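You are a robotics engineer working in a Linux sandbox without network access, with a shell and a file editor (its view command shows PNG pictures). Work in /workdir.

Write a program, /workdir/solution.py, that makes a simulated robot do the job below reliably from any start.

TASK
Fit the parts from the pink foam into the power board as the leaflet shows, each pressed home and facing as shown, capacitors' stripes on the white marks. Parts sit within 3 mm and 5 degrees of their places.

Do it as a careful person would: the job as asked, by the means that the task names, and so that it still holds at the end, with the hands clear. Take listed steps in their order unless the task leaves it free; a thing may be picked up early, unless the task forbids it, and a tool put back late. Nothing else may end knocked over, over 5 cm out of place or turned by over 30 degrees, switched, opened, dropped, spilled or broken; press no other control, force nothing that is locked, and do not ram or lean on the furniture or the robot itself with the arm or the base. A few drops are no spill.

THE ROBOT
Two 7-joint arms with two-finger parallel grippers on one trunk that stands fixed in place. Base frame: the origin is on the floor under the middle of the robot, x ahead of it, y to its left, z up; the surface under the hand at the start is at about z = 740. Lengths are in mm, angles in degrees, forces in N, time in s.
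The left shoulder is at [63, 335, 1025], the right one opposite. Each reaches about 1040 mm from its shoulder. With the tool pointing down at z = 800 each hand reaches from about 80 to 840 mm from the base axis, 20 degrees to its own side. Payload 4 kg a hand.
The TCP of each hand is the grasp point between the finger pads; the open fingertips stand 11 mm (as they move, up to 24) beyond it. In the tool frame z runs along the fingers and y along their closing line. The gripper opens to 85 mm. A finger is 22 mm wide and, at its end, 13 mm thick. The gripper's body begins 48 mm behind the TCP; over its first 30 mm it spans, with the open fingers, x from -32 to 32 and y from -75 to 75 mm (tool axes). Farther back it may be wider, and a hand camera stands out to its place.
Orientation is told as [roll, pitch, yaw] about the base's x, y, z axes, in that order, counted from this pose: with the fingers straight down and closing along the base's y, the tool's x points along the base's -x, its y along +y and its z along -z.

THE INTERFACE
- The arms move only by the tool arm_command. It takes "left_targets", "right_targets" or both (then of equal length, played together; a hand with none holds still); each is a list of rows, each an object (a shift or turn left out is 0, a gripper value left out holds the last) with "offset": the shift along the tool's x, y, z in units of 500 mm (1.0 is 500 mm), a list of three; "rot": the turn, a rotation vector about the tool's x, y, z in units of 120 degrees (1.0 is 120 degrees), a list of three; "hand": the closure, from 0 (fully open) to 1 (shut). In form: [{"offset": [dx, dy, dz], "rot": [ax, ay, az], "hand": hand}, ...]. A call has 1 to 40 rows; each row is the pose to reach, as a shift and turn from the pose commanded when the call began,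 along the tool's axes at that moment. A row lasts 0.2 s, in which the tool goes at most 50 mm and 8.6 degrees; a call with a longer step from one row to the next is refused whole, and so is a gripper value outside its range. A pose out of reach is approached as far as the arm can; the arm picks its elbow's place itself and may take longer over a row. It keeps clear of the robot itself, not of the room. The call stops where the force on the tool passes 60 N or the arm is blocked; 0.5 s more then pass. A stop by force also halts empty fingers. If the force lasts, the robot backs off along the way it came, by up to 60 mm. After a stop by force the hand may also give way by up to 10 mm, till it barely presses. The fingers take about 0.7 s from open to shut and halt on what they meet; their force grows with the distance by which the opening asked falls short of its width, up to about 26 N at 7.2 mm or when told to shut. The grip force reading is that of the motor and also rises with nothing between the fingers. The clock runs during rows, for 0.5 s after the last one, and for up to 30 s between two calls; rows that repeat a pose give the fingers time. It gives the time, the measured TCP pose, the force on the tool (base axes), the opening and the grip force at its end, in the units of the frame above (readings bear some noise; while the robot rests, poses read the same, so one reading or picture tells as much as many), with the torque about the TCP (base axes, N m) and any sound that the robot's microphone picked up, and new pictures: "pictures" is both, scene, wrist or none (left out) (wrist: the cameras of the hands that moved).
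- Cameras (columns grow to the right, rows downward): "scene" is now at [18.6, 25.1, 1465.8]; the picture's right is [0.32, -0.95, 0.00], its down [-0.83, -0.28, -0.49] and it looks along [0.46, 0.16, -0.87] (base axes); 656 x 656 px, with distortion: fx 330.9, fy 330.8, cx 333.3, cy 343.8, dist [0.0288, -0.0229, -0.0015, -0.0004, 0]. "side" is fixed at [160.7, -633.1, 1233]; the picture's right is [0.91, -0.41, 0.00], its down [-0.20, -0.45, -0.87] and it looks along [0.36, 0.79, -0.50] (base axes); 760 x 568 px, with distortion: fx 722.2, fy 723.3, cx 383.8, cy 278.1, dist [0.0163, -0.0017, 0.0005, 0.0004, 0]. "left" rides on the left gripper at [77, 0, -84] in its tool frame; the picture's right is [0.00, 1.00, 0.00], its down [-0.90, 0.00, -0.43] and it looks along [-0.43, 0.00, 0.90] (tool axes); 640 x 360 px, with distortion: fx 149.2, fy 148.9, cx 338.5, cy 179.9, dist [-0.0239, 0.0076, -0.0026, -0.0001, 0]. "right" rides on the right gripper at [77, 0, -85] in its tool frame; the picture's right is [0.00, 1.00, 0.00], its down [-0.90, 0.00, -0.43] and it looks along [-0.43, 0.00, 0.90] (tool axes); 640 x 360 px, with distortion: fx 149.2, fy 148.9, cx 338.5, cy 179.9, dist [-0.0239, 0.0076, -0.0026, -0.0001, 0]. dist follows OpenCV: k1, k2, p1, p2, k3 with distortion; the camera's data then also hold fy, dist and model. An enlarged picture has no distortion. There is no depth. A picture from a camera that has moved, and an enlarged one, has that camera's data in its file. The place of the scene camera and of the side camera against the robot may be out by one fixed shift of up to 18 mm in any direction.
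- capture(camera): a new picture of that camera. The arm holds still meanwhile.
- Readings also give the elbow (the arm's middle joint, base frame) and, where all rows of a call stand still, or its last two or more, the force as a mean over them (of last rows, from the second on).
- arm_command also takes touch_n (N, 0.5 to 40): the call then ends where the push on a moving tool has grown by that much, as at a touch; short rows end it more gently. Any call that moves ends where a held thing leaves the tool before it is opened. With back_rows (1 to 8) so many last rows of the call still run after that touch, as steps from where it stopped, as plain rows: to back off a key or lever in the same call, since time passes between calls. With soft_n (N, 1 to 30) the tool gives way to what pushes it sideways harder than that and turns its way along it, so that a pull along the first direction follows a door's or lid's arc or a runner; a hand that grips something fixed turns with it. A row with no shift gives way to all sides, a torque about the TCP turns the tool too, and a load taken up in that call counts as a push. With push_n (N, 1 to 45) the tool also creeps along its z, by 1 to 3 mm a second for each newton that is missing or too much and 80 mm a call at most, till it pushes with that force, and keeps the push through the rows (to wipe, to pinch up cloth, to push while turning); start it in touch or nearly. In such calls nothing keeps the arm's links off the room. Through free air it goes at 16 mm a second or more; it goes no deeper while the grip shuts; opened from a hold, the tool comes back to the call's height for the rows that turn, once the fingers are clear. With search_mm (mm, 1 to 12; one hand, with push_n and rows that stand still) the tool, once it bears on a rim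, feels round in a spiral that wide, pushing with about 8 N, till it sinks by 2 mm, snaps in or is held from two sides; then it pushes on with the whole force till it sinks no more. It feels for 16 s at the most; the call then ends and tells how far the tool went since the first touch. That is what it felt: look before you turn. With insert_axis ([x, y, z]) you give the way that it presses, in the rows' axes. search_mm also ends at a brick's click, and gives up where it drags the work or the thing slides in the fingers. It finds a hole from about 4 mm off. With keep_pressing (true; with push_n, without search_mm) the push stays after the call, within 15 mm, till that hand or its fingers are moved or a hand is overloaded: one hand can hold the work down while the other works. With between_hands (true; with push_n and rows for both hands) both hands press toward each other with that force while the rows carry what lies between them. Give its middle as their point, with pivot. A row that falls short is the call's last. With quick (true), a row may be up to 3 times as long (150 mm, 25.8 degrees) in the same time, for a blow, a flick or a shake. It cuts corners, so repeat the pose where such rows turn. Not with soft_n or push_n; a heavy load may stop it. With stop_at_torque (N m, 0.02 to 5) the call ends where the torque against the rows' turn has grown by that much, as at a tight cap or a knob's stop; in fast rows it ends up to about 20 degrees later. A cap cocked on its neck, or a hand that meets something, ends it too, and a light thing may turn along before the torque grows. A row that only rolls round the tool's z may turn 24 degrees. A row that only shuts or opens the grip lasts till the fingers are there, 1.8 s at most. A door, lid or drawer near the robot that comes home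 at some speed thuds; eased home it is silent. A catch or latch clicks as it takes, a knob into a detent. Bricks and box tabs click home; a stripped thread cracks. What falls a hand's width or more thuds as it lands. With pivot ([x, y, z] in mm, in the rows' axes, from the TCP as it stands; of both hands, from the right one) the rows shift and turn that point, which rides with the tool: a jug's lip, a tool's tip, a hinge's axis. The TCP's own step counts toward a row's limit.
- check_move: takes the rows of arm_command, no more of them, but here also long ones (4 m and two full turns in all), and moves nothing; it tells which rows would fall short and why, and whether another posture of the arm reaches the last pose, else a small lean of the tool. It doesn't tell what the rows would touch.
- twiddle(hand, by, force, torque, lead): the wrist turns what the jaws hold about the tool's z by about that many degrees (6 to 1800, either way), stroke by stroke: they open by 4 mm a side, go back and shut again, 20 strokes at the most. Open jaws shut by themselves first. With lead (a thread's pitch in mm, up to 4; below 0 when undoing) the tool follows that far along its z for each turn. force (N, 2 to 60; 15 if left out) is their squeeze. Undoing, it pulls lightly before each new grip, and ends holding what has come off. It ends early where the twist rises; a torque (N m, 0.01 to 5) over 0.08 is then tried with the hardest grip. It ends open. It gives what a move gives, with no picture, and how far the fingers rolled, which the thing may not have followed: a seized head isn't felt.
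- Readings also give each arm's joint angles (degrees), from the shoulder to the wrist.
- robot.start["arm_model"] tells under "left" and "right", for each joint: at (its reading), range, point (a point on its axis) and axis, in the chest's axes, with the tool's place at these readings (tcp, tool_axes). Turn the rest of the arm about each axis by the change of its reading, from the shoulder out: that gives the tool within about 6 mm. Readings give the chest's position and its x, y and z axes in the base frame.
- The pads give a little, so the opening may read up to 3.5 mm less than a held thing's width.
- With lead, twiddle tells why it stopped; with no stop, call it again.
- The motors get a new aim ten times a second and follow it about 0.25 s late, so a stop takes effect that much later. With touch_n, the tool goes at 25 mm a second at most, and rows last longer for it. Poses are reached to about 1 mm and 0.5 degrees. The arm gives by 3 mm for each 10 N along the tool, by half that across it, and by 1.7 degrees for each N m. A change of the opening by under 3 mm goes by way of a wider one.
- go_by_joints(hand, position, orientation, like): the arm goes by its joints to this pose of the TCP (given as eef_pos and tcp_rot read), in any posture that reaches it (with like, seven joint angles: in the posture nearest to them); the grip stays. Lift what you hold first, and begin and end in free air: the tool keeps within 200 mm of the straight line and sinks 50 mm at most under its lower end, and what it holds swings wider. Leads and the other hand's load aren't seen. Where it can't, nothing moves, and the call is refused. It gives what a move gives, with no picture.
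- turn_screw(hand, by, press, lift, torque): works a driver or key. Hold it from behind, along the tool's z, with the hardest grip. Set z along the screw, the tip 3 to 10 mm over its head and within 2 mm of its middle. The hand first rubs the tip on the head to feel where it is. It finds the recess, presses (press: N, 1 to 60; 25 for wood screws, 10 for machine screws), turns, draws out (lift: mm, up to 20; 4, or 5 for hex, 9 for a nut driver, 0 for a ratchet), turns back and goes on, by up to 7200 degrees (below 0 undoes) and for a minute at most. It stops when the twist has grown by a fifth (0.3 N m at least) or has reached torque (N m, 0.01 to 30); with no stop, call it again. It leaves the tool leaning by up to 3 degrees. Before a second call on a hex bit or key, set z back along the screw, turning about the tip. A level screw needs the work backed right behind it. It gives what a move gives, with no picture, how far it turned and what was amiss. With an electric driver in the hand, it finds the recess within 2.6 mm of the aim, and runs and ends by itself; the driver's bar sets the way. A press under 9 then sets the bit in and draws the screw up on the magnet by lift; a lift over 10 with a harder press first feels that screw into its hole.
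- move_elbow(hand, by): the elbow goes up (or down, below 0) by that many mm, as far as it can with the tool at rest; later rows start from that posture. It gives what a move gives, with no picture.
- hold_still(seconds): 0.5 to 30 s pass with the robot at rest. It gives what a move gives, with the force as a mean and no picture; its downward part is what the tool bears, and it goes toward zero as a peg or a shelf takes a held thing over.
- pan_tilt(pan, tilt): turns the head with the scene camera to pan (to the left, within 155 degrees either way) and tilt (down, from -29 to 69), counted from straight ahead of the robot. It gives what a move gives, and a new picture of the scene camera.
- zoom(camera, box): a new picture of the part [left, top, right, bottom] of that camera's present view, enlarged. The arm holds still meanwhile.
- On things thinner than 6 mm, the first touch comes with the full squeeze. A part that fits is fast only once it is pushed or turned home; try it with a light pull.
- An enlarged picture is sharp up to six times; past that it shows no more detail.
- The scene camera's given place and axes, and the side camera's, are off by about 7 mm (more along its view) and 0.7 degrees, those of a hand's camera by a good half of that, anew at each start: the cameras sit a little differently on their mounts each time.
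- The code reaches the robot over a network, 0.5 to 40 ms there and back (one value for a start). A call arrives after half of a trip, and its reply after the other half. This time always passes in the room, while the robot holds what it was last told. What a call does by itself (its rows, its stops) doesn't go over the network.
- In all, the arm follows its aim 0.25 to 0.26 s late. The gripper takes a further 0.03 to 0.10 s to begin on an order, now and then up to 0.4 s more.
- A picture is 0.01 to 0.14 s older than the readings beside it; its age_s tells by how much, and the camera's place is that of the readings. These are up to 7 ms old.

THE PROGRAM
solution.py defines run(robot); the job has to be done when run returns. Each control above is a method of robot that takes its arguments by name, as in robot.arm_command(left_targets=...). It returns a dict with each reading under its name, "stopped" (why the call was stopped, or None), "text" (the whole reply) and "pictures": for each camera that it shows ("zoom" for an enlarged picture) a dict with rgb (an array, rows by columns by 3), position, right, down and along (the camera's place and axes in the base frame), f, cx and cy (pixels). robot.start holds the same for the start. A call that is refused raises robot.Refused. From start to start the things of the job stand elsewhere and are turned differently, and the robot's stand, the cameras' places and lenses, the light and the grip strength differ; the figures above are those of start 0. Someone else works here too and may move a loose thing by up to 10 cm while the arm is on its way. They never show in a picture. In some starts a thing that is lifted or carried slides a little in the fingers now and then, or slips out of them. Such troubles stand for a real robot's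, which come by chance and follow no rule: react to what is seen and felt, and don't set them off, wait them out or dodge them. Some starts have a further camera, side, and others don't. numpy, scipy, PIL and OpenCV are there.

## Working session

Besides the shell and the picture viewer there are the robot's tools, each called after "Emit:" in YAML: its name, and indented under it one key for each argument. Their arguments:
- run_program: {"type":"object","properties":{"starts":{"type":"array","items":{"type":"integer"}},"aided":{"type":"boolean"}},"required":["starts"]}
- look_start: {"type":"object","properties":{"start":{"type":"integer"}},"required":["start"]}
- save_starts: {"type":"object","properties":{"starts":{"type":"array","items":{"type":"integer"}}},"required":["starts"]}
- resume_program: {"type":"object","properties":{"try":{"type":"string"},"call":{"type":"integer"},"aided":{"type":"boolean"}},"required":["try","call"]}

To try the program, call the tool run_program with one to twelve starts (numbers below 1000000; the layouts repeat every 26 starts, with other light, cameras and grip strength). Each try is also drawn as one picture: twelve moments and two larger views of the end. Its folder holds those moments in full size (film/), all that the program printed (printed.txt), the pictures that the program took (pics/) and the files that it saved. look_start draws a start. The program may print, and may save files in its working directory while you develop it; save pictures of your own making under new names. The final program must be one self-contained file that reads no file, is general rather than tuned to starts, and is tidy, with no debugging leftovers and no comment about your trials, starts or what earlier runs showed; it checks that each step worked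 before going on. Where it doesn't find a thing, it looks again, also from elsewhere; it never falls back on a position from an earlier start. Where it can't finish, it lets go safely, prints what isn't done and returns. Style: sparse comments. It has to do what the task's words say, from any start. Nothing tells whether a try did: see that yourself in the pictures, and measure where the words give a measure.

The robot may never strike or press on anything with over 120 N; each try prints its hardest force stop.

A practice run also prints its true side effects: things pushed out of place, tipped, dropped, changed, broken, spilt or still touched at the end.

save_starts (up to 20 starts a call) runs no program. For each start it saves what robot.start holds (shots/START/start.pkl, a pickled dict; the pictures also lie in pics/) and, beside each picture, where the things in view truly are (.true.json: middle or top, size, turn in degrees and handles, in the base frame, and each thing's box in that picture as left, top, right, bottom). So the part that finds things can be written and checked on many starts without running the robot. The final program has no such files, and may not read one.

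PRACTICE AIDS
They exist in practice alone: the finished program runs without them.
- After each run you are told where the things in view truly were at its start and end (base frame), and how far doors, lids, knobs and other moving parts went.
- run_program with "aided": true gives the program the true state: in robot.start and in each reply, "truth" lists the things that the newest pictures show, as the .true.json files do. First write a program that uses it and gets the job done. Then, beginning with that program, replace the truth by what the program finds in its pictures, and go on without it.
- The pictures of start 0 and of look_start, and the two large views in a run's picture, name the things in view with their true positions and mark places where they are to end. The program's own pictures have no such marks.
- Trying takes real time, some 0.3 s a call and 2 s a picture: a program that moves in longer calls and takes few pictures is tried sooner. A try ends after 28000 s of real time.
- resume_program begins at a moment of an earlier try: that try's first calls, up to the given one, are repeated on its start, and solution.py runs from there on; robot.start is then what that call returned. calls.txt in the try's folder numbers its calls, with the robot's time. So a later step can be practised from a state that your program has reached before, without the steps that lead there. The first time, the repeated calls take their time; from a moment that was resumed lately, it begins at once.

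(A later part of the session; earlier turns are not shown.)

```bash
cd /workdir && cat src/b_z_models.py src/c_fit.py
```

```text
# ---------------------------------------------------------------- models

PIN = 6.0

# Each paint: its colour in full light, its darkest shade, and how much it takes on the tints around it.
PAINTS = {
    'white': ((235, 230, 220), 0.45, 0.07), 'beige': ((240, 222, 160), 0.4, 0.06),
    'yellow': ((235, 195, 35), 0.45, 0.05), 'red': ((205, 50, 42), 0.4, 0.06),
    'cyan': ((40, 150, 190), 0.45, 0.05), 'blue': ((40, 65, 175), 0.4, 0.06),
    'green': ((45, 140, 70), 0.28, 0.07), 'black': ((52, 50, 48), 0.25, 0.05),
    'copper': ((175, 70, 18), 0.25, 0.08), 'brown': ((88, 54, 43), 0.4, 0.05),
    'metal': ((215, 210, 205), 0.35, 0.05),
}


class Solid:
    """A convex body of one paint."""

    def __init__(self, corners, paint=None, planes=None):
        self.corners, self.paint = np.asarray(corners, float), paint
        self.planes = np.unique(ConvexHull(corners).equations.round(5), axis=0) if planes is None else planes

    def placed(self, pose):
        normals = self.planes[:, :3] @ pose.R.T
        return Solid(pose(self.corners), self.paint, np.c_[normals, self.planes[:, 3] - normals @ pose.p])

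    def distance(self, points):
        """At most the distance of the points from the body; below 0 inside."""
        return (points @ self.planes[:, :3].T + self.planes[:, 3]).max(-1)


def block(xs, ys, zs, paint=None, bevel=0.0):
    spans = np.array([(-s / 2, s / 2) if np.isscalar(s) else s for s in (xs, ys, zs)], float)
    signs = np.array(list(itertools.product((-1, 1), repeat=3)))
    halves = np.abs(spans[:, 1] - spans[:, 0]) / 2 - bevel * (1 - np.eye(3))
    return Solid(spans.mean(1) + (signs[:, None] * halves).reshape(-1, 3), paint)


def lathe(profile, paint, pose=Pose(), angles=np.arange(0, 360, 15)):
    a = np.radians(angles)
    return Solid(pose(np.vstack([np.c_[r * np.cos(a), r * np.sin(a), 0 * a + z] for r, z in profile])), paint)


def plain_box(width, depth, height, paint, bevel):
    return [block(width, depth, (0, height), paint, bevel)]


def printed_box(width, depth, height, paint, ink):
    lines = [block(width * share, (y - depth / 20, y + depth / 20), (height - 0.5, height + 0.1), ink)
             for share, y in ((0.7, -0.22 * depth), (0.42, 0), (0.7, 0.22 * depth))]
    return plain_box(width, depth, height, paint, 0.9) + lines


def socket(width, paint):
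    walls = [block(width, (s * 4.2, s * 5), (2, 13), paint) for s in (-1, 1)]
    ends = [block((s * (width / 2 - 0.8), s * width / 2), 10, (2, 13), paint) for s in (-1, 1)]
    return [block(width, 10, (0, 2), paint)] + walls + ends


def can(width, height, paint):
    r = width / 2
    stripe = [(r + 0.1, 0.12 * height), (r + 0.1, height - 0.8), (r - 0.7, height + 0.1), (0.78 * r, height + 0.1)]
    return [lathe([(r - 0.6, 0), (r, 0.8), (r, height - 0.9), (r - 0.8, height)], paint),
            lathe([(0.76 * r, height - 1), (0.76 * r, height + 0.15)], 'metal'),
            lathe(stripe, 'white', angles=np.linspace(151, 209, 5))]


def choke():
    coil = lathe([(8.6, -9.5), (8.6, 9.5)], 'copper', Pose((0, 0, 12.6), turn(Y, 90)), np.arange(0, 360, 20))
    ends = [block((s * 9, s * 13), 18, (3, 23.5), 'black') for s in (-1, 1)]
    return ends + [block(26, 18, (0, 4.3), 'black'), block(26, 6.8, (21, 25), 'black'),
                   block(1.4, 17.8, (3, 21.7), 'black'), coil]


def transformer(width, depth, height, paint):
    return [block(0.645 * width, 0.91 * depth, (2, height), paint, 1.6 + width / 36),
            block(0.74 * width, depth, (0, 3.6 + width / 36), 'black'),
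            block(width - 0.4, 0.5 * depth, (0, 0.885 * height), 'black', 0.7),
            block(width, 0.26 * depth, (0.13 * height, 0.885 * height + 0.3), paint),
            block(0.44 * width, (-0.38 * depth, -0.165 * depth), (height - 1, height + 0.15), 'white')]


def heat_sink():
    fins = [block((x - 0.55, x + 0.55), (1, 9.3), (0, 33), 'metal') for x in np.linspace(-19.3, 19.3, 7)]
    screw = lathe([(2.3, 5.5), (2.3, 7.2)], 'metal', Pose((0, 0, 17.6), turn(X, 90)), np.arange(0, 360, 45))
    return [block(39.7, (-1, 1.6), (0, 33), 'metal'), block(15, (-6, -1), (2, 22.5), 'black'), screw] + fins


def skin(solids, step):
    """Points spread over the outside of some solids."""
    points = []
    for solid in solids:
        low, high = solid.corners.min(0), solid.corners.max(0)
        ticks = [np.linspace(a, b, int((b - a) / step) + 2) for a, b in zip(low, high)]
        lattice = np.stack(np.meshgrid(*ticks), -1).reshape(-1, 3)
        out = lattice @ solid.planes[:, :3].T + solid.planes[:, 3]
        lattice -= out.max(1, keepdims=True) * solid.planes[out.argmax(1), :3]
        points.append(lattice[(np.abs(out.max(1)) < 0.5 * step) & (solid.distance(lattice) < 0.3)])
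    points = np.vstack(points)
    return points[np.min([solid.distance(points) for solid in solids], 0) > -0.2]


class Kind:
    """A sort of part. Its frame is that of the board, with the origin under its body when it is home."""

    def __init__(self, name, body, pins, faces=False, rolls=False):
        self.name, self.faces, self.rolls = name, faces, rolls
        self.pins = np.array([(-pins / 2, 0), (pins / 2, 0)] if np.isscalar(pins) else pins, float)
        legs = [lathe([(0.15, -PIN), (0.65, 1.3 - PIN), (0.65, 0.5)], 'metal', Pose((*pin, 0)), np.arange(0, 360, 60))
                for pin in self.pins]
        self.solids = body + legs
        corners = np.vstack([solid.corners for solid in body])
        self.low, self.high = corners.min(0), corners.max(0)
        self.height = round(self.high[2])
        self.hull = Solid(np.vstack([solid.corners for solid in self.solids]))
        self.middle = (self.low + self.high) / 2
        self.radius = np.linalg.norm(self.hull.corners - self.middle, axis=1).max()
        self.paints = list(dict.fromkeys(solid.paint for solid in self.solids))
        self.skin = skin(self.solids, 1.4)
        self.stencils = None


KINDS = {
    'AC': Kind('mains connector', socket(14, 'white'), 8),
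    'DC': Kind('output connector', socket(22, 'beige'), 16),
    'C4': Kind('film capacitor', printed_box(24, 9, 17, 'red', 'white'), 20),
    'CX': Kind('mains capacitor', printed_box(22, 11, 18, 'yellow', 'black'), 15),
    'BD': Kind('rectifier', printed_box(26, 6, 20, 'black', 'white'), 18),
    'RY': Kind('relay', printed_box(20, 15, 20, 'cyan', 'white'), 12),
    'C2': Kind('green capacitor', can(16, 25, 'green'), 7.5, faces=True, rolls=True),
    'C3': Kind('blue capacitor', can(13, 21, 'blue'), 5, faces=True, rolls=True),
    'LF': Kind('line choke', choke(), 18),
    'T1': Kind('main transformer', transformer(44, 48, 32, 'yellow'), [(-12, -20), (12, -20), (0, 20)], faces=True),
    'T2': Kind('standby transformer', transformer(23, 22, 20, 'green'), 13, faces=True),
    'HS': Kind('heat sink', heat_sink(), 30, faces=True),
    'C1': Kind('bulk capacitor', can(29.7, 40, 'brown'), 10, faces=True, rolls=True),
}

# The places on the board, in the order of the leaflet's steps.
STEPS = [
    [('AC', -103, -62), ('DC', 104, 20)],
    [('C4', -50, -20), ('CX', -64, -62), ('CX', -98, 20)],
    [('BD', -50, 62), ('RY', -18, -62)],
    [('C3', 68, -62), ('C3', 102, -62), ('C2', 66, -20), ('C2', 102, -20), ('C2', 66, 20)],
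    [('LF', -98, -20), ('LF', -98, 62)],
    [('T2', 28, -62), ('T1', 12, 0)],
    [('HS', 5, 62), ('HS', 75, 62)],
    [('C1', -48, 20)],
]


def fingertip(opening):
    """How far the fingers reach beyond the TCP."""
    return np.sqrt(57.5 ** 2 - (opening / 2 - 5.5) ** 2) - 33


def hand_boxes(opening, width=None):
    """The spans in x, y and z of the pieces of a hand, while it closes from the opening to the width."""
    width = opening if width is None else width
    inner, outer, tip = width / 2, opening / 2, fingertip(width)
    finger = [(11, inner, outer + 7.5, tip - 38, tip), (8, outer + 7, outer + 13.5, tip - 40, tip - 5),
              (14, inner + 2, outer + 18, tip - 50, tip - 36), (20, 0, outer + 35, -80, tip - 45)]
    boxes = [((-x, x), sorted((s * a, s * b)), (back, front)) for x, a, b, back, front in finger for s in (-1, 1)]
    boxes += [((-38, 38), (-42, 42), (-140, -48)), ((30, 98), (-14, 14), (-130, -72)),
              ((-58, -30), (-25, 25), (-120, -75)), ((-45, 82), (-48, 48), (-170, -138)),
              ((-50, 50), (-50, 50), (-330, -170))]
    return np.array(boxes, float)


def hand_solids(opening):
    return [block(*box) for box in hand_boxes(opening)[:9]]


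def hand_points(opening, boxes=np.s_[:], step=9):
    points = []
    for box in hand_boxes(opening)[boxes]:
        ticks = [np.linspace(a, b, int((b - a) / (step if box[2, 1] > -100 else 3 * step)) + 2) for a, b in box]
        lattice = np.stack(np.meshgrid(*ticks), -1).reshape(-1, 3)
        points.append(lattice[(lattice[..., None] == box).any((1, 2))])
    return np.vstack(points)


# ---------------------------------------------------------------- fitting models to pictures

RANDOM = np.random.default_rng(0)
BOUNCES = np.log([(1, 1, 1), (1, 1, 1), (0.88, 1.02, 1.1), (1.28, 0.86, 0.87), (1.2, 1.0, 0.7)])


def colour_bins(rgb):
    coarse = (np.sqrt(np.clip(rgb, 0, 255) + 20.0) * 2.9 - 12.9).astype(np.int32)
    return (coarse[..., 0] * 36 + coarse[..., 1]) * 36 + coarse[..., 2]


def density(rgb):
    counts = np.bincount(colour_bins(rgb).ravel(), minlength=36 ** 3).astype(np.float32)
    return ndimage.gaussian_filter(counts.reshape(36, 36, 36), 0.55, truncate=2).ravel() / max(counts.sum(), 1)


def paint_density(colour, darkest, tint, n=60000):
    shade = np.exp(RANDOM.uniform(np.log(darkest), np.log(1.35), (n, 1)))
    bounce = BOUNCES[RANDOM.integers(0, len(BOUNCES), n)] * RANDOM.random((n, 1))
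    tints = np.exp((RANDOM.normal(0, tint, (n, 3)) + bounce) * np.clip(1.6 - shade, 0.5, 1.2))
    sheen = RANDOM.exponential(0.04 * max(colour), (n, 1)) * shade ** 2
    return density(shade * tints * colour + sheen + RANDOM.normal(0, 3, (n, 3)))


DENSITY = {name: paint_density(*paint) for name, paint in PAINTS.items()}


def surroundings(pixels):
    """The density of colours that are no part: those given, also in shadow, and a little of any."""
    pixels = pixels[::max(len(pixels) // 4000, 1)]
    return density(np.vstack([pixels, pixels, pixels * 0.8, pixels * 0.6])) + 3e-5


def likeness(bins, paints, background):
    """From -1 to 1: how much more the pixels look like one of the paints than like the background."""
    own, other = np.max([DENSITY[paint] for paint in paints], 0)[bins], background[bins]
    return (own - other) / (own + other)


def blur(image, pixels):
    return cv2.GaussianBlur(image, (0, 0), max(pixels, 0.3))


class Window:
    """A small square picture from the eye, centred on a target, with step mm to a pixel there."""

    def __init__(self, eye, target, reach, step):
        along = unit(target - eye)
        right = unit(np.cross(along, (0.3, 0.2, 1) if abs(along[2]) < 0.8 else (1, 0.3, 0.2)))
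        self.eye, self.step, self.half = eye, step, int(reach / step)
        self.size, self.range = 2 * self.half + 1, np.linalg.norm(target - eye)
        f = self.range / step
        K = np.array([[f, 0, self.half], [0, f, self.half], [0, 0, 1]]) @ [right, np.cross(along, right), along]
        self.matrix, self.to_ray = np.c_[K, -K @ eye], np.linalg.inv(K)

    def draw(self, solids):
        """For each pixel the inverse depth, the index of the solid in front (else -1) and its normal."""
        n = self.size
        near, owner, normal = np.zeros((n, n), np.float32), np.full((n, n), -1), np.zeros((n, n, 3), np.float32)
        for index, solid in enumerate(solids):
            q = solid.corners @ self.matrix[:, :3].T + self.matrix[:, 3]
            low, high = np.zeros(2, int), np.full(2, n)
            if q[:, 2].min() > 1:
                uv = q[:, :2] / q[:, 2:]
                low, high = np.clip(uv.min(0), 0, n).astype(int), np.clip(uv.max(0) + 1, 0, n).astype(int)
            above = solid.planes[:, :3] @ self.eye + solid.planes[:, 3] + 1e-7
            front = above > 0
            if (low >= high).any() or not front.any():
                continue
            a, b, c = (-(solid.planes[:, :3] @ self.to_ray).T / above).astype(np.float32)[..., None, None]
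            u, v = (np.arange(low[k], high[k], dtype=np.float32) for k in (0, 1))
            s = a * u + (b * v[:, None] + c)
            enter, cut = s[front], np.s_[low[1]:high[1], low[0]:high[0]]
            first = enter.min(0)
            hit = (first > s[~front].max(0)) & (first > near[cut])
            near[cut][hit], owner[cut][hit] = first[hit], index
            normal[cut][hit] = solid.planes[front, :3][enter[:, hit].argmin(0)]
        return near, owner, normal


def stencil(kind, eye, band, count, covers=(), step=None):
    """Probes of a part seen from the eye (in its frame): place, channel, and weight above or below 0.

    Channel 0 tells edges, 1 any paint of the part, and the others one paint each.
    """
    window = Window(eye, kind.middle, 1.08 * kind.radius + 2.5 * band, step or max(band / 2.5, kind.radius / 45))
    near, owner, normal = window.draw(kind.solids)
    paint = np.array([kind.paints.index(solid.paint) for solid in kind.solids] + [-1])[owner]
    edges = np.zeros(near.shape, np.float32)
    for a, b in ((np.s_[1:], np.s_[:-1]), (np.s_[:, 1:], np.s_[:, :-1])):
        jump = np.abs(near[a] - near[b]) * window.range ** 2 > 1.5 + 3 * window.step
        edge = (paint[a] != paint[b]) | jump | (paint[a] >= 0) & ((normal[a] * normal[b]).sum(-1) < 0.8)
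        edges[a] += edge
        edges[b] += edge
    wide = band / window.step
    inside = (owner >= 0).astype(np.float32)
    layers = [blur(np.minimum(edges, 1), 0.4 * wide), inside]
    layers += [(paint == k).astype(np.float32) for k in range(len(kind.paints))]
    weights = np.array([layer - share * blur(layer, wide) for layer, share in zip(layers, [1] + [0.9] * 9)])
    weights[0] *= 0.5 * np.abs(weights[1:]).sum() / np.abs(weights[0]).sum()
    spread = (blur(near, wide) + 1e-9 / window.range) / (blur(inside, wide) + 1e-9)
    near = np.where(owner >= 0, near, spread)
    total = np.abs(weights).sum()
    if covers:
        front, cover, _ = window.draw(covers)
        clutter = np.array([solid.paint != 'ground' for solid in covers] + [False])[cover]
        hidden = ((front > near) | clutter & (owner < 0)).astype(np.uint8)
        weights *= cv2.dilate(hidden, np.ones((2 * int(wide / 2) + 3,) * 2)) == 0
    sums = np.cumsum(np.abs(weights), dtype=float)
    picks = np.searchsorted(sums, (np.arange(count) + RANDOM.random(count)) * sums[-1] / count)
    channel, v, u = np.unravel_index(np.minimum(picks, len(sums) - 1), weights.shape)
    points = eye + np.c_[u, v, np.ones(count)] @ window.to_ray.T / near[v, u, None]
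    weight = np.sign(weights[channel, v, u]) * sums[-1] / total / count
    return np.c_[points, np.ones(count)].T.astype(np.float32), channel.astype(np.float32), weight.astype(np.float32)


class Sight:
    """What one view shows around a point, in the channels of a kind's stencils."""

    def __init__(self, view, kind, centre, slack=6, others=()):
        self.view, self.kind = view, kind
        scale = view.scale(centre)
        reach = 1.25 * kind.radius + slack + 6
        self.window = window = Window(view.pose.p, centre, reach, max(0.9 / scale, reach / 85))
        H, size = view.matrix[:, :3] @ window.to_ray, (window.size,) * 2
        warp = lambda image, **border: cv2.warpPerspective(
            image, H, size, flags=cv2.INTER_LINEAR | cv2.WARP_INVERSE_MAP, **border)
        self.rgb = warp(blur(view.rgb, 0.4 * window.step * scale), borderMode=cv2.BORDER_REPLICATE)
        seen = warp(np.ones(view.rgb.shape[:2], np.float32)) > 0.99
        self.covers = view.covers + list(others)
        far = np.hypot(*(np.indices(size) - window.half)) * window.step > kind.radius + slack / 2
        bins, around = colour_bins(self.rgb), far & seen
        for paint in kind.paints:
            alike = around & (DENSITY[paint][bins] > 2e-4)
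            if alike.sum() < 0.25 * around.sum():
                around &= ~alike
        background = surroundings(self.rgb[around])
        log = blur(np.log(self.rgb + np.float32(25)), 0.7)
        slope = np.sqrt((cv2.Sobel(log, -1, 1, 0) ** 2 + cv2.Sobel(log, -1, 0, 1) ** 2).mean(-1))
        maps = [2 * slope / (slope + 0.25) - 1, likeness(bins, kind.paints, background)]
        maps += [likeness(bins, [paint], background) for paint in kind.paints]
        seen[[0, -1]] = seen[:, [0, -1]] = False
        self.maps, self.seen = np.array(maps, np.float32), seen

    def soften(self, mm):
        self.stack = np.vstack([blur(layer, mm / self.window.step) * self.seen for layer in self.maps])

    def score(self, frames, points, channel, weight):
        """How well the probes agree with the picture, for each of the 4 x 4 frames."""
        q = (self.window.matrix @ frames).astype(np.float32) @ points
        v = np.clip(q[:, 1] / q[:, 2], 0, self.window.size - 1) + channel * self.window.size
        return (cv2.remap(self.stack, q[:, 0] / q[:, 2], v, cv2.INTER_LINEAR) * weight).sum(-1)


def frames_of(kind, turns, middles):
    frames = np.tile(np.eye(4), (len(middles), 1, 1))
    frames[:, :3, :3], frames[:, :3, 3] = turns, middles - turns @ kind.middle
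    return frames


def sphere(n):
    z, a = 1 - (2 * np.arange(n) + 1) / n, np.arange(n) * np.pi * (3 - 5 ** 0.5)
    return np.c_[np.sqrt(1 - z * z) * np.cos(a), np.sqrt(1 - z * z) * np.sin(a), z]


DIRECTIONS = sphere(200)


def rough_score(kind, sights, turns, middles):
    band = 1 + kind.radius / 16
    if kind.stencils is None:
        made = [stencil(kind, kind.middle + 280 * d, band, 160, step=kind.radius / 26) for d in DIRECTIONS]
        kind.stencils = [np.array(part) for part in zip(*made)]
    frames, total = frames_of(kind, turns, middles), 0
    for sight in sights:
        pick = (((sight.window.eye - middles)[:, None] @ turns)[:, 0] @ DIRECTIONS.T).argmax(1)
        total += sight.score(frames, *(part[pick] for part in kind.stencils))
    return total / len(sights)


def search(kind, sights, spot, floor, n=2400):
    """The best pose of a part near a spot, with no other guess. floor gives the height that bears it."""
    for sight in sights:
        sight.soften(0.6 + kind.radius / 50)
    rests = Rotation.from_rotvec([[0, 0, 0], [180, 0, 0], [0, 90, 0], [0, -90, 0]] + 2 * [[90, 0, 0], [-90, 0, 0]],
                                 degrees=True)[RANDOM.integers(0, 8, n)]
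    spin = lambda: Rotation.from_rotvec(RANDOM.uniform(0, 2 * np.pi, (n, 1)) * Z)
    turns = (spin() * (rests * spin() if kind.rolls else rests)).as_matrix()
    odd = np.arange(n) % 3 == 0
    turns[odd] = Rotation.from_quat(RANDOM.normal(size=(odd.sum(), 4))).as_matrix()
    middles = spot + RANDOM.normal(0, 1 + kind.radius / 6, (n, 3))
    drop = -(turns[:, 2] @ (kind.hull.corners - kind.middle).T).min(1)
    levels = floor(middles + RANDOM.normal(0, 8, (n, 3)))
    sunk = (turns[:, 2, 2] > 0.9) * RANDOM.choice([0, PIN], n)
    middles[:, 2] = levels + drop - sunk + odd * RANDOM.uniform(0, 4, n)
    scores = rough_score(kind, sights, turns, middles)
    for keep, brood, size in ((90, 10, 1.0), (50, 14, 0.75), (24, 22, 0.55), (12, 30, 0.4), (5, 50, 0.25)):
        order, kept = np.argsort(-scores)[:600], []
        while len(order) and len(kept) < keep:
            kept.append(order[0])
            alike = np.einsum('nij,ij->n', turns[order], turns[order[0]]) > 1 + 2 * np.cos(np.radians(18))
            order = order[~alike | (np.linalg.norm(middles[order] - middles[order[0]], axis=1) > 4)]
        parents = np.repeat(kept, brood)
        twist = Rotation.from_rotvec(RANDOM.normal(0, size, (len(parents), 3)) * [7, 7, 10], degrees=True)
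        new = twist.as_matrix() @ turns[parents], middles[parents] + RANDOM.normal(0, size * (1 + kind.radius / 20), (len(parents), 3))
        scores = np.r_[scores[kept], rough_score(kind, sights, *new)]
        turns, middles = np.vstack([turns[kept], new[0]]), np.vstack([middles[kept], new[1]])
    frame = frames_of(kind, turns, middles)[scores.argmax()]
    return Pose(frame[:3, 3], frame[:3, :3]), scores.max()


SPREAD = (2, 2, 2, 6, 6, 8)


def refine(kind, sights, pose, spread=SPREAD, axes=np.eye(3), bands=(2.0, 1.2, 0.8), pull=0.002, least_shown=0.75):
    """Improves a pose by the cross-entropy method. spread is its doubt along and about the axes."""
    spread, start = np.array(spread, float), pose(kind.middle)
    mean, cover = np.zeros(6), np.eye(6)

    def frames(x):
        twist = Rotation.from_rotvec((x[:, 3:] * spread[3:]) @ axes.T, degrees=True).as_matrix()
        return frames_of(kind, twist @ pose.R, start + (x[:, :3] * spread[:3]) @ axes.T)

    def pose_at(x):
        frame = frames(x[None])[0]
        return Pose(frame[:3, 3], frame[:3, :3])

    for band in bands:
        back, probes = pose_at(mean).inv(), []
        for sight in sights:
            wide = max(band, 1.6 * sight.window.step)
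            sight.soften(0.3 * wide)
            covers = [solid.placed(back) for solid in sight.covers]
            probes.append(stencil(kind, back(sight.window.eye), wide, 1800 // (len(sights) + 1) + 200, covers))
        shown = max(sum(np.abs(weight).sum() for _, _, weight in probes), least_shown * len(sights))
        agree = lambda f: sum(sight.score(f, *probe) for sight, probe in zip(sights, probes)) / shown
        for _ in range(5):
            x = RANDOM.normal(size=(40, 6)) @ np.linalg.cholesky(cover).T
            x = mean + np.vstack([x, -x])
            best = x[np.argsort(pull * (x ** 2).sum(1) - agree(frames(x)))[:14]]
            cover = 0.45 * cover + 0.55 * (best - mean).T @ (best - mean) / len(best) + 1e-5 * np.eye(6)
            mean = best.mean(0)
        cover = 1.5 * cover
    return pose_at(mean), float(agree(frames(mean[None]))[0])


def lookalikes(kind, pose, turns_over):
    """Poses in which the part fills nearly the same room."""
    spins = [turn(Z, a) for a in (range(0, 360, 45) if kind.rolls else (0, 180) if kind.faces else (0,))]
    if turns_over:
        size, swaps = kind.high - kind.low, []
        for R in Rotation.create_group('O').as_matrix():
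            if np.abs(np.abs(R) @ size - size).max() < 0.25 * size.max() and \
                    not any(np.allclose(R, other @ turn(Z, 180)) or kind.rolls and np.allclose(R @ Z, other @ Z)
                            for other in swaps):
                swaps.append(R)
        spins = [swap @ spin for swap in swaps for spin in spins]
    return [pose @ Pose(kind.middle - R @ kind.middle, R) for R in spins]


def settle(kind, sights, pose, turns_over=True, **doubt):
    """The best of a pose and its lookalikes, its score, and by how much it beats the next one."""
    tries = [refine(kind, sights, other, bands=(2.0, 1.4), **doubt) for other in lookalikes(kind, pose, turns_over)]
    tries.sort(key=lambda result: -result[1])
    best = tries[0][0]
    rivals = [score for other, score in tries if differ(kind, best, other) > 50]
    return (*refine(kind, sights, best, **dict(doubt, spread=0.4 * np.array(doubt.get('spread', SPREAD))), bands=(1.1, 0.8)),
            tries[0][1] - max(rivals, default=0))


def differ(kind, a, b):
    """The angle between two poses of a part, but for a half turn that changes nothing."""
    return min(a.gap(b)[1], 180 if kind.faces else a.gap(b @ Pose(R=turn(Z, 180)))[1])
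```

```bash
cd /workdir && cat src/c_world.py src/d_arm.py
```

```text
# ---------------------------------------------------------------- the bench

FOAM_RISE, BOARD_RISE, PLATE_RISE, TALLEST = 13, 30, 8, 150
BOARD_SIZE, PLATE_SIZE = (250, 180), (274, 204)
LEAFLET_LEAN = 30
SLOTS = [(KINDS[key], np.array([x, y, 0.0])) for step in STEPS for key, x, y in step]


class Part:
    def __init__(self, kind, pose, score=1.0):
        self.kind, self.pose, self.score, self.failed = kind, pose, score, []

    @property
    def middle(self):
        return self.pose(self.kind.middle)

    @property
    def hull(self):
        return self.kind.hull.placed(self.pose)

    def overlaps(self, other):
        if np.linalg.norm(self.middle - other.middle) > self.kind.radius + other.kind.radius:
            return False
        shares = [np.mean(a.hull.distance(b.pose(b.kind.skin[::7])) < -1) for a, b in ((self, other), (other, self))]
        return max(shares) > 0.12


def disc(radius):
    return cv2.getStructuringElement(cv2.MORPH_ELLIPSE, (2 * radius + 1,) * 2)


def find_face(views, ground, z, centre=(500, 0), least=12000):
    """Pose and size of the largest level face of a colour, or None."""
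    grid = Grid(centre, 650, 2)
    votes, seen = (sum(view.flatten(mask(view.rgb).astype(np.float32), grid, z) * share for view, share in views)
                   for mask in (ground, lambda rgb: rgb[..., 0] >= 0))
    mask = cv2.morphologyEx((votes > 0.5 * seen + 1e-3).astype(np.uint8), cv2.MORPH_CLOSE, np.ones((3, 3)))
    outlines = cv2.findContours(cv2.morphologyEx(mask, cv2.MORPH_OPEN, np.ones((5, 5))), cv2.RETR_EXTERNAL,
                                cv2.CHAIN_APPROX_SIMPLE)[0]
    outline = max(outlines, key=cv2.contourArea, default=None)
    if outline is None or cv2.contourArea(outline) * grid.step ** 2 < least:
        return None
    (column, row), size, yaw = cv2.minAreaRect(outline)
    return Pose((*grid.at(row, column), z), turn(Z, yaw)), (np.array(size) + 1) * grid.step


def register(moving, fixed):
    """The level pose that lays one set of points best on another."""
    a, b = (points[:, 0] + 1j * points[:, 1] for points in (moving, fixed))
    spin = np.vdot(a - a.mean(), b - b.mean())
    R = turn(Z, np.degrees(np.angle(spin)))
    return Pose(fixed.mean(0) - R @ moving.mean(0), R)


class Bench:
    """Where everything is."""

    def __init__(self, foam, foam_size, board):
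        self.foam, self.foam_size, self.table = foam, foam_size, foam.p[2] - FOAM_RISE
        self.grid = Grid(foam.p + 60 * Y, (450, 660), 2)
        self.tall = np.zeros(self.grid.shape, np.float32)
        self.bare = np.zeros(self.grid.shape, bool)
        self.loose, self.fitted, self.phantoms = [], {}, []
        self.set_board(board)

    def set_board(self, board):
        self.board = board
        self.fixtures = [block(*self.foam_size + 6, (-FOAM_RISE, 0), 'ground').placed(self.foam),
                         block(*BOARD_SIZE, (-3, 0), 'ground').placed(board),
                         block(*PLATE_SIZE, (-BOARD_RISE, PLATE_RISE - BOARD_RISE), 'ground').placed(board)]
        self.faces = [block(*self.foam_size, (-0.1, 0)).placed(self.foam), self.fixtures[1]]
        self.floor = np.full(self.grid.shape, self.table, np.float32)
        for solid in self.fixtures[::-1]:
            corners = ((solid.corners[:, :2] - self.grid.low) / self.grid.step * 16).astype(np.int32)
            cv2.fillConvexPoly(self.floor, cv2.convexHull(corners), solid.corners[:, 2].max(), shift=4)
        for index, part in self.fitted.items():
            part.pose = self.slot(index)

    @property
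    def parts(self):
        return self.loose + list(self.fitted.values())

    def slot(self, index):
        return self.board.along(SLOTS[index][1])

    def holes(self, indices):
        return np.vstack([SLOTS[k][1] + np.pad(SLOTS[k][0].pins, ((0, 0), (0, 1))) for k in indices])

    def relief(self, without=None):
        """The height of everything but one part, for each cell."""
        heights = np.maximum(self.floor, self.table + self.tall)
        for part in self.parts:
            if part is not without:
                points = part.pose(part.kind.skin)
                np.maximum.at(heights, self.grid.cells(points), points[:, 2])
        return heights

    def place_board(self, views):
        """Finds the board by the holes that are still empty."""
        empty = self.holes([k for k in range(len(SLOTS)) if k not in self.fitted])
        dots = np.vstack([view.on_level(find_dots(view, self.board.p, printed_board), self.board.p[2])
                          for view in views])
        distinct = dots[np.unique(np.rint(dots / 3), axis=0, return_index=True)[1]]
        tries = [(yaw, *best_shift(Pose(self.board.p, turn(Z, yaw))(empty)[:, :2], distinct[:, :2], 30, 2.5))
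                 for yaw in np.arange(0, 360, 1.5)]
        yaw, shift, _ = max(tries, key=lambda result: result[2])
        pose = Pose(self.board.p + [*shift, 0], turn(Z, yaw))
        for tolerance in (2.5, 1.5, 1):
            gaps, nearest = cKDTree(pose(empty)).query(dots)
            good = gaps < tolerance
            if len(set(nearest[good])) < 0.6 * len(empty):
                raise Trouble('the holes of the board were not recognised')
            pose = register(empty[nearest[good]], dots[good])
        self.set_board(pose)

    def sights(self, kind, views, spot, slack=6, without=None, most=4):
        views = sorted((view for view in views if view.shows(spot, 4)), key=lambda view: -view.scale(spot))
        near = [part.hull for part in self.parts if part is not without and np.linalg.norm(part.middle - spot) < 70]
        return [Sight(view, kind, spot, slack, near + self.fixtures[:2]) for view in views[:most]]

    def search(self, kind, sights, spot):
        return search(kind, sights, spot, lambda points: self.floor[self.grid.cells(points)])[0]

    def rests(self, part):
        """From 1 down: how well a part lies on the ground."""
        points = part.pose(part.kind.skin)
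        gaps = points[:, 2] - self.floor[self.grid.cells(points)]
        sunk = -np.percentile(gaps[part.kind.skin[:, 2] > 0], 3)
        return 0.4 + 0.6 * np.exp(-(max(gaps.min() - 2, sunk - 2, 0) / 4) ** 2)


class Survey:
    """Finds the loose parts, and whatever else stands about, in views of the whole bench."""

    def __init__(self, bench, views):
        self.bench, self.views, self.grid = bench, views, bench.grid
        self.grounds = self.ground_pixels()
        self.background = surroundings(np.vstack([view.rgb[mask][::50] for view, mask in zip(views, self.grounds)]))

    def ground_pixels(self):
        """For each view, the pixels that show the bare table, foam or board."""
        bench, angles = self.bench, np.linspace(0, 2 * np.pi, 200)
        ring = bench.foam(np.c_[np.cos(angles), np.sin(angles), -np.ones(200)] * [*bench.foam_size / 2 + 60, FOAM_RISE])
        samples = [view.rgb[tuple(view.project(ring[view.shows(ring)]).astype(int).T[::-1])] for view in self.views]
        usual, masks = np.log(np.median(np.vstack(samples), 0) + 8).astype(np.float32), []
        for view in self.views:
            red, green, blue = cv2.split(np.log(blur(view.rgb, 1) + np.float32(8)) - usual)
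            table = (np.abs(red - green) < 0.13) & (np.abs(blue - green) < 0.13) & (green > -0.9)
            foam, board = (view.silhouette([face]) for face in bench.faces)
            ground = table | foam & pinkish(view.rgb) | board & orange(view.rgb)
            masks.append(ground & ~view.silhouette(view.covers, 12))
        return masks

    def carve(self, rises):
        """Bounds the height of unknown things: the way to any bit of ground that is seen is free."""
        known = self.bench.fixtures + [part.hull for part in self.bench.parts]
        masks = [cv2.erode((ground | view.silhouette(known, 5)).astype(np.uint8), disc(2))
                 for view, ground in zip(self.views, self.grounds)]
        lowest = np.full(self.grid.shape, TALLEST, np.float32)
        for rise in rises[::-1]:
            for view, mask in zip(self.views, masks):
                lowest[view.flatten(mask, self.grid, self.bench.table + rise) > 0] = rise
        return lowest

    def map_obstacles(self):
        lowest = self.carve(range(0, TALLEST, 10))
        bare = cv2.morphologyEx((lowest == 0).astype(np.uint8), cv2.MORPH_OPEN, disc(3)) > 0
        ahead = np.indices(self.grid.shape)[1] - np.percentile(bare.argmax(1)[bare.any(1)], 30)
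        self.bench.bare = bare & (ahead > 0)
        tall = cv2.dilate(np.where((cv2.medianBlur(lowest, 5) > 30) & (ahead > 6), lowest, 0), disc(2))
        self.bench.tall = self.with_leaflet(tall)

    def with_leaflet(self, tall):
        """The leaflet leans back from the longest white line on the table behind the foam."""
        whites = [(view.rgb.min(-1) > np.maximum(0.72 * view.rgb.max(-1), 110)).astype(np.uint8) for view in self.views]
        white = sum(view.flatten(mask, self.grid, self.bench.table) for view, mask in zip(self.views, whites)) > 0
        cells = self.grid.points() - self.bench.foam.p
        white &= (cells[..., 0] > 0) & (cv2.dilate(tall, disc(4)) > 0)
        edge, lines = cells[np.arange(len(white)), white.argmax(1)][white.any(1)], []
        for yaw in np.arange(-30, 30, 0.5):
            depths = edge @ turn(Z, yaw)[:, 0]
            near = np.abs(depths - depths[:, None]) < 3
            lines += [(row.sum(), yaw, row) for row in near[np.argsort(near.sum(1))[-1:]]]
        count, yaw, on_line = max(lines, key=lambda line: line[0], default=(0, 0, 0))
        if count * self.grid.step < 150:
            return tall
        foot, cells = edge[on_line] @ turn(Z, yaw), cells @ turn(Z, yaw)
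        depth, span = cells[..., 0] - np.median(foot[:, 0]) + 3, np.percentile(foot[:, 1], [3, 97])
        ramp = np.clip(depth / np.tan(np.radians(LEAFLET_LEAN)), 0, 2 * TALLEST)
        return np.where((cells[..., 1] > span[0] - 15) & (cells[..., 1] < span[1] + 15) & (depth > -12), ramp, tall)

    def openness(self, lowest, kind):
        """For each cell, how likely a place it is for a part: ringed by ground, and with nothing over it."""
        reach = int(kind.radius / self.grid.step)
        ring = (disc(reach + 5) - np.pad(disc(reach), 5)).astype(np.float32)
        share = cv2.filter2D((lowest < 10).astype(np.float32), -1, ring / ring.sum())
        covered = cv2.dilate(cv2.medianBlur(lowest, 3), disc(4)) == TALLEST
        return (0.3 + 0.7 * share) ** 2 * np.where(covered, 0.4, np.where(self.bench.floor > self.bench.table + 20, 0.6, 1))

    def unexplained(self, view):
        """The pixels that show no hand, no known part and no dark rim of the foam or the board."""
        bench = self.bench
        rims = view.silhouette(bench.fixtures[::2], 2) & ~view.silhouette(bench.faces) & (view.rgb[..., 1] < 70)
        return ~(rims | view.silhouette(view.covers + [part.hull for part in bench.parts], 3))

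    def blots(self, kind, clear, openness):
        """The places where the views agree on a blot of a kind's colours and size, and their strengths."""
        grid, levels = Grid(self.bench.foam.p + 60 * Y, (330, 520), 3), self.bench.table + np.array([7, 16, 26, 38])
        table = [likeness(np.s_[:], paints, self.background).clip(0, 1) for paints in (kind.paints[:1], kind.paints)]
        table, total = np.pad(np.array([*table, np.ones_like(table[0])], np.float32).T, ((0, 1), (0, 0))), 0
        for view, mask in zip(self.views, clear):
            image = cv2.resize(np.take(table, np.where(mask, view.bins, len(table) - 1)[::2, ::2], 0), view.size)
            total = total + np.array([view.flatten(image, grid, z) for z in levels])
        cells, wide, strengths = self.grid.cells(grid.points()), 0.3 * kind.radius / grid.step, []
        for share, z in zip(total[..., :2] / (total[..., 2:] + 0.3), levels):
            contrast = (blur(share, wide) - blur(share, 3 * wide)).clip(0)
            strengths.append(np.sqrt(contrast.prod(-1)) * openness[cells] * (z > self.bench.floor[cells] - 2))
        best, level = np.max(strengths, 0), np.argmax(strengths, 0)
        rows, columns = np.nonzero((best == cv2.dilate(best, disc(int(wide + 2)))) & (best > 0.02))
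        order = np.argsort(-best[rows, columns])
        return zip(np.c_[grid.at(rows, columns), levels[level[rows, columns]]][order], best[rows, columns][order])

    def find_parts(self):
        """Fits models at the likeliest places, then at the places that these leave unexplained."""
        bench, tries, tried = self.bench, [], 2 * self.bench.phantoms
        wanted = [kind for k, (kind, _) in enumerate(SLOTS) if k not in bench.fitted]
        bench.loose = []
        for least in (0.15, 0.1, 0.1, 0.03):
            lowest, clear = self.carve([3, 60, 90]), [self.unexplained(view) for view in self.views]
            for kind in dict.fromkeys(wanted):
                missing = wanted.count(kind) - sum(part.kind is kind for part in bench.loose)
                if not missing and (least < 0.1 or all(p.score > 0.3 for p in bench.loose if p.kind is kind)):
                    continue
                openness = self.openness(lowest, kind)
                spots = [spot for spot, strength in self.blots(kind, clear, openness)
                         if (missing or strength > 0.15) and
                         sum(other is kind and np.linalg.norm(spot - place) < 8 for other, place in tried) < 2]
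                for spot in spots[:missing + 1]:
                    tried.append((kind, spot))
                    sights = bench.sights(kind, self.views, spot, 10)
                    if sights:
                        part = Part(kind, *refine(kind, sights, bench.search(kind, sights, spot), bands=(2.0, 1.4)))
                        part.score *= openness[self.grid.cells(part.middle)] * bench.rests(part)
                        tries.append(part)
            bench.loose, left = [], list(wanted)
            for part in sorted(tries, key=lambda part: -part.score * part.kind.radius ** 0.5):
                if part.score > least and part.kind in left and not any(map(part.overlaps, bench.parts)):
                    left.remove(part.kind)
                    bench.loose.append(part)
        self.tries = tries


# ---------------------------------------------------------------- arms

class Chain:
    """The kinematics of one arm."""

    def __init__(self, start, side):
        model = start['arm_model'][side]
        chest = Pose(start['chest position'], np.array(start['chest axes']).T)
        self.at = np.array(model['at'])
        self.points = chest(model['point'])
        self.axes = unit(model['axis']) @ chest.R.T
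        self.tool = chest @ Pose(model['tcp'], Rotation.from_matrix(np.array(model['tool_axes']).T).as_matrix())
        self.limits = np.array(model['range'])
        self.shoulder = self.points[1]

    def forward(self, q):
        R, t, points, axes = np.eye(3), np.zeros(3), [], []
        for point, axis, change in zip(self.points, self.axes, q - self.at):
            points.append(R @ point + t)
            axes.append(R @ axis)
            R = R @ turn(axis, change)
            t = points[-1] - R @ point
        return Pose(t, R) @ self.tool, np.array(points), np.array(axes)

    def follow(self, q, goal, rounds, free=np.ones(7)):
        """The joints after the least motion to the goal, or None."""
        for _ in range(rounds):
            pose, points, axes = self.forward(q)
            error = np.r_[(goal.p - pose.p) / 300, np.radians(rotvec(goal.R @ pose.R.T))]
            size = np.linalg.norm(error)
            if size < 2e-3:
                return q
            J = np.vstack([np.cross(axes, pose.p - points).T / 300, axes.T]) * free
            step = J.T @ np.linalg.solve(J @ J.T + 1e-4 * np.eye(6), error)
            q = q + np.degrees(step) * min(1, 0.5 / np.abs(step).max())
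        return None

    def room(self, q):
        """How far the nearest joint is from its end."""
        return min((q - self.limits[:, 0] - [0, 0, 0, 8, 0, 0, 0]).min(), (self.limits[:, 1] - q).min())

    def posture(self, goal, margin=8):
        """Joints that reach the goal with the elbow up and a little outward, or None."""
        wrist = goal.along(-310 * Z).p - self.shoulder
        if np.linalg.norm(wrist) > 735:
            return None
        best = None
        for swivel in (-20, -50, 10):
            q = np.array([-np.sign(self.axes[0][2]) * -heading(wrist), 35, swivel, 85, 0, 65, 0])
            q[6] = self.axes[6] @ self.tool.R[:, 2] * rotvec(self.forward(q)[0].R.T @ goal.R)[2]
            q = self.follow(q, goal, 40, np.array([1, 1, 0, 1, 1, 1, 1]))
            if q is None:
                return best
            q = wrap(q)
            if q[5] < 0:
                q = wrap(q + [0, 0, 0, 0, 180, -2 * q[5], 180]) if abs(q[4]) > 90 else q
            if self.room(q) > 25:
                return q
            if self.room(q) > (margin if best is None else self.room(best)):
                best = q
        return best


def between(a, b, extra_turn=0):
    """Row poses from a to b: a straight line, a turn about the vertical and the least tilt."""
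    x, y, z, w = Rotation.from_matrix(b.R @ a.R.T).as_quat()
    yaw = wrap(2 * np.degrees(np.arctan2(z, w)))
    tilt = rotvec(turn(Z, -yaw) @ b.R @ a.R.T)
    yaw += extra_turn
    n = max(np.linalg.norm(b.p - a.p) / 45, np.linalg.norm([*tilt[:2], abs(yaw) + abs(tilt[2])]) / 8)
    n = max(int(np.ceil(n)), 1)
    return [Pose(a.p + (b.p - a.p) * t, turn(Z, yaw * t) @ from_rotvec(tilt * t) @ a.R)
            for t in np.arange(1, n + 1) / n]


class Arm:
    def __init__(self, robot, side):
        self.robot, self.side = robot, side
        self.chain = Chain(robot.start, side)
        self.read(robot.start)
        self.aim = self.pose
        self.closure = float(np.clip(1 - self.width / 85, 0, 1))

    def read(self, reply):
        R = Rotation.from_euler('xyz', reply[self.side + '_tcp_rot'], degrees=True).as_matrix()
        self.pose = Pose(reply[self.side + '_eef_pos'], R @ TOOL_DOWN)
        self.q = np.array(reply[self.side + '_joint angles'])
        self.width = reply[self.side + '_width']
        self.force = np.array(reply.get(self.side + '_mean force', reply[self.side + '_ft_force']))

    def route(self, stops, q=None, start=None):
        """Row poses through the stops that keep all joints off their ends, and the last joints."""
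        q, start, rows = self.q if q is None else q, start or self.aim, []
        for stop in stops:
            for extra in (0, 360, -360):
                leg, joints = between(start, stop, extra), q
                for pose in leg:
                    before, joints = joints, self.chain.follow(joints, pose, 6)
                    if joints is None or np.abs(joints - before).max() > 30 or \
                            self.chain.room(joints) < min(3, self.chain.room(q) - 0.5):
                        break
                else:
                    break
            else:
                return None, None
            rows, q, start = rows + leg, joints, stop
        return rows, q


class Body:
    """Both arms, and the calls that move them."""

    def __init__(self, robot):
        self.robot = robot
        self.left, self.right = Arm(robot, 'left'), Arm(robot, 'right')
        self.arms = (self.left, self.right)

    def note(self, reply):
        for arm in self.arms:
            arm.read(reply)
        return reply

    def play(self, paths, openings=None, rest=0, **options):
        """Plays row poses for one or both arms. Gives the reply of the last call."""
        openings = openings or {}
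        paths = {arm: list(paths.get(arm) or [arm.aim]) for arm in self.arms if arm in paths or arm in openings}
        count = max(map(len, paths.values())) + rest
        for arm, path in paths.items():
            path += path[-1:] * (count - len(path))
            if arm in openings:
                arm.closure = float(np.clip(1 - openings[arm] / 85, 0, 1))
        done = 0
        while done < count:
            end = done + 1
            while end < min(count, done + 40) and all(a.aim.gap(p[end])[1] < 165 for a, p in paths.items()):
                end += 1
            targets = {}
            for arm, path in paths.items():
                steps = [arm.aim.inv() @ pose for pose in path[done:end]]
                rows = [{'offset': (s.p / 500).tolist(), 'rot': (rotvec(s.R) / 120).tolist()} for s in steps]
                if arm in openings:
                    rows = [dict(row, hand=arm.closure) for row in rows]
                targets[arm.side + '_targets'] = rows
            reply = self.note(self.robot.arm_command(**targets, **options))
            astray = False
            for arm, path in paths.items():
                distance, twist = arm.pose.gap(path[end - 1])
                lost = bool(reply['stopped']) or distance > 8 or twist > 3
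                arm.aim = arm.pose if lost or 'push_n' in options else path[end - 1]
                astray |= lost
            if astray:
                break
            done = end
        return reply

    def line(self, arm, goal, opening=None, step=45, **options):
        """Moves straight to the goal in rows of at most step mm."""
        n = int(np.ceil(max(arm.aim.gap(goal)[0] / step, arm.aim.gap(goal)[1] / 8, 1)))
        w = rotvec(goal.R @ arm.aim.R.T)
        rows = [Pose(arm.aim.p + (goal.p - arm.aim.p) * t, from_rotvec(w * t) @ arm.aim.R)
                for t in np.arange(1, n + 1) / n]
        return self.play({arm: rows}, None if opening is None else {arm: opening}, **options)

    def jump(self, arm, goal, q):
        """Goes by the joints, to change the posture."""
        rot = Rotation.from_matrix(goal.R @ TOOL_DOWN).as_euler('xyz', degrees=True)
        reply = self.note(self.robot.go_by_joints(hand=arm.side, position=goal.p.tolist(),
                                                  orientation=rot.tolist(), like=q.tolist()))
        distance, twist = arm.pose.gap(goal)
        arm.aim = goal if distance < 5 and twist < 2 and not reply['stopped'] else arm.pose
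        return reply
```

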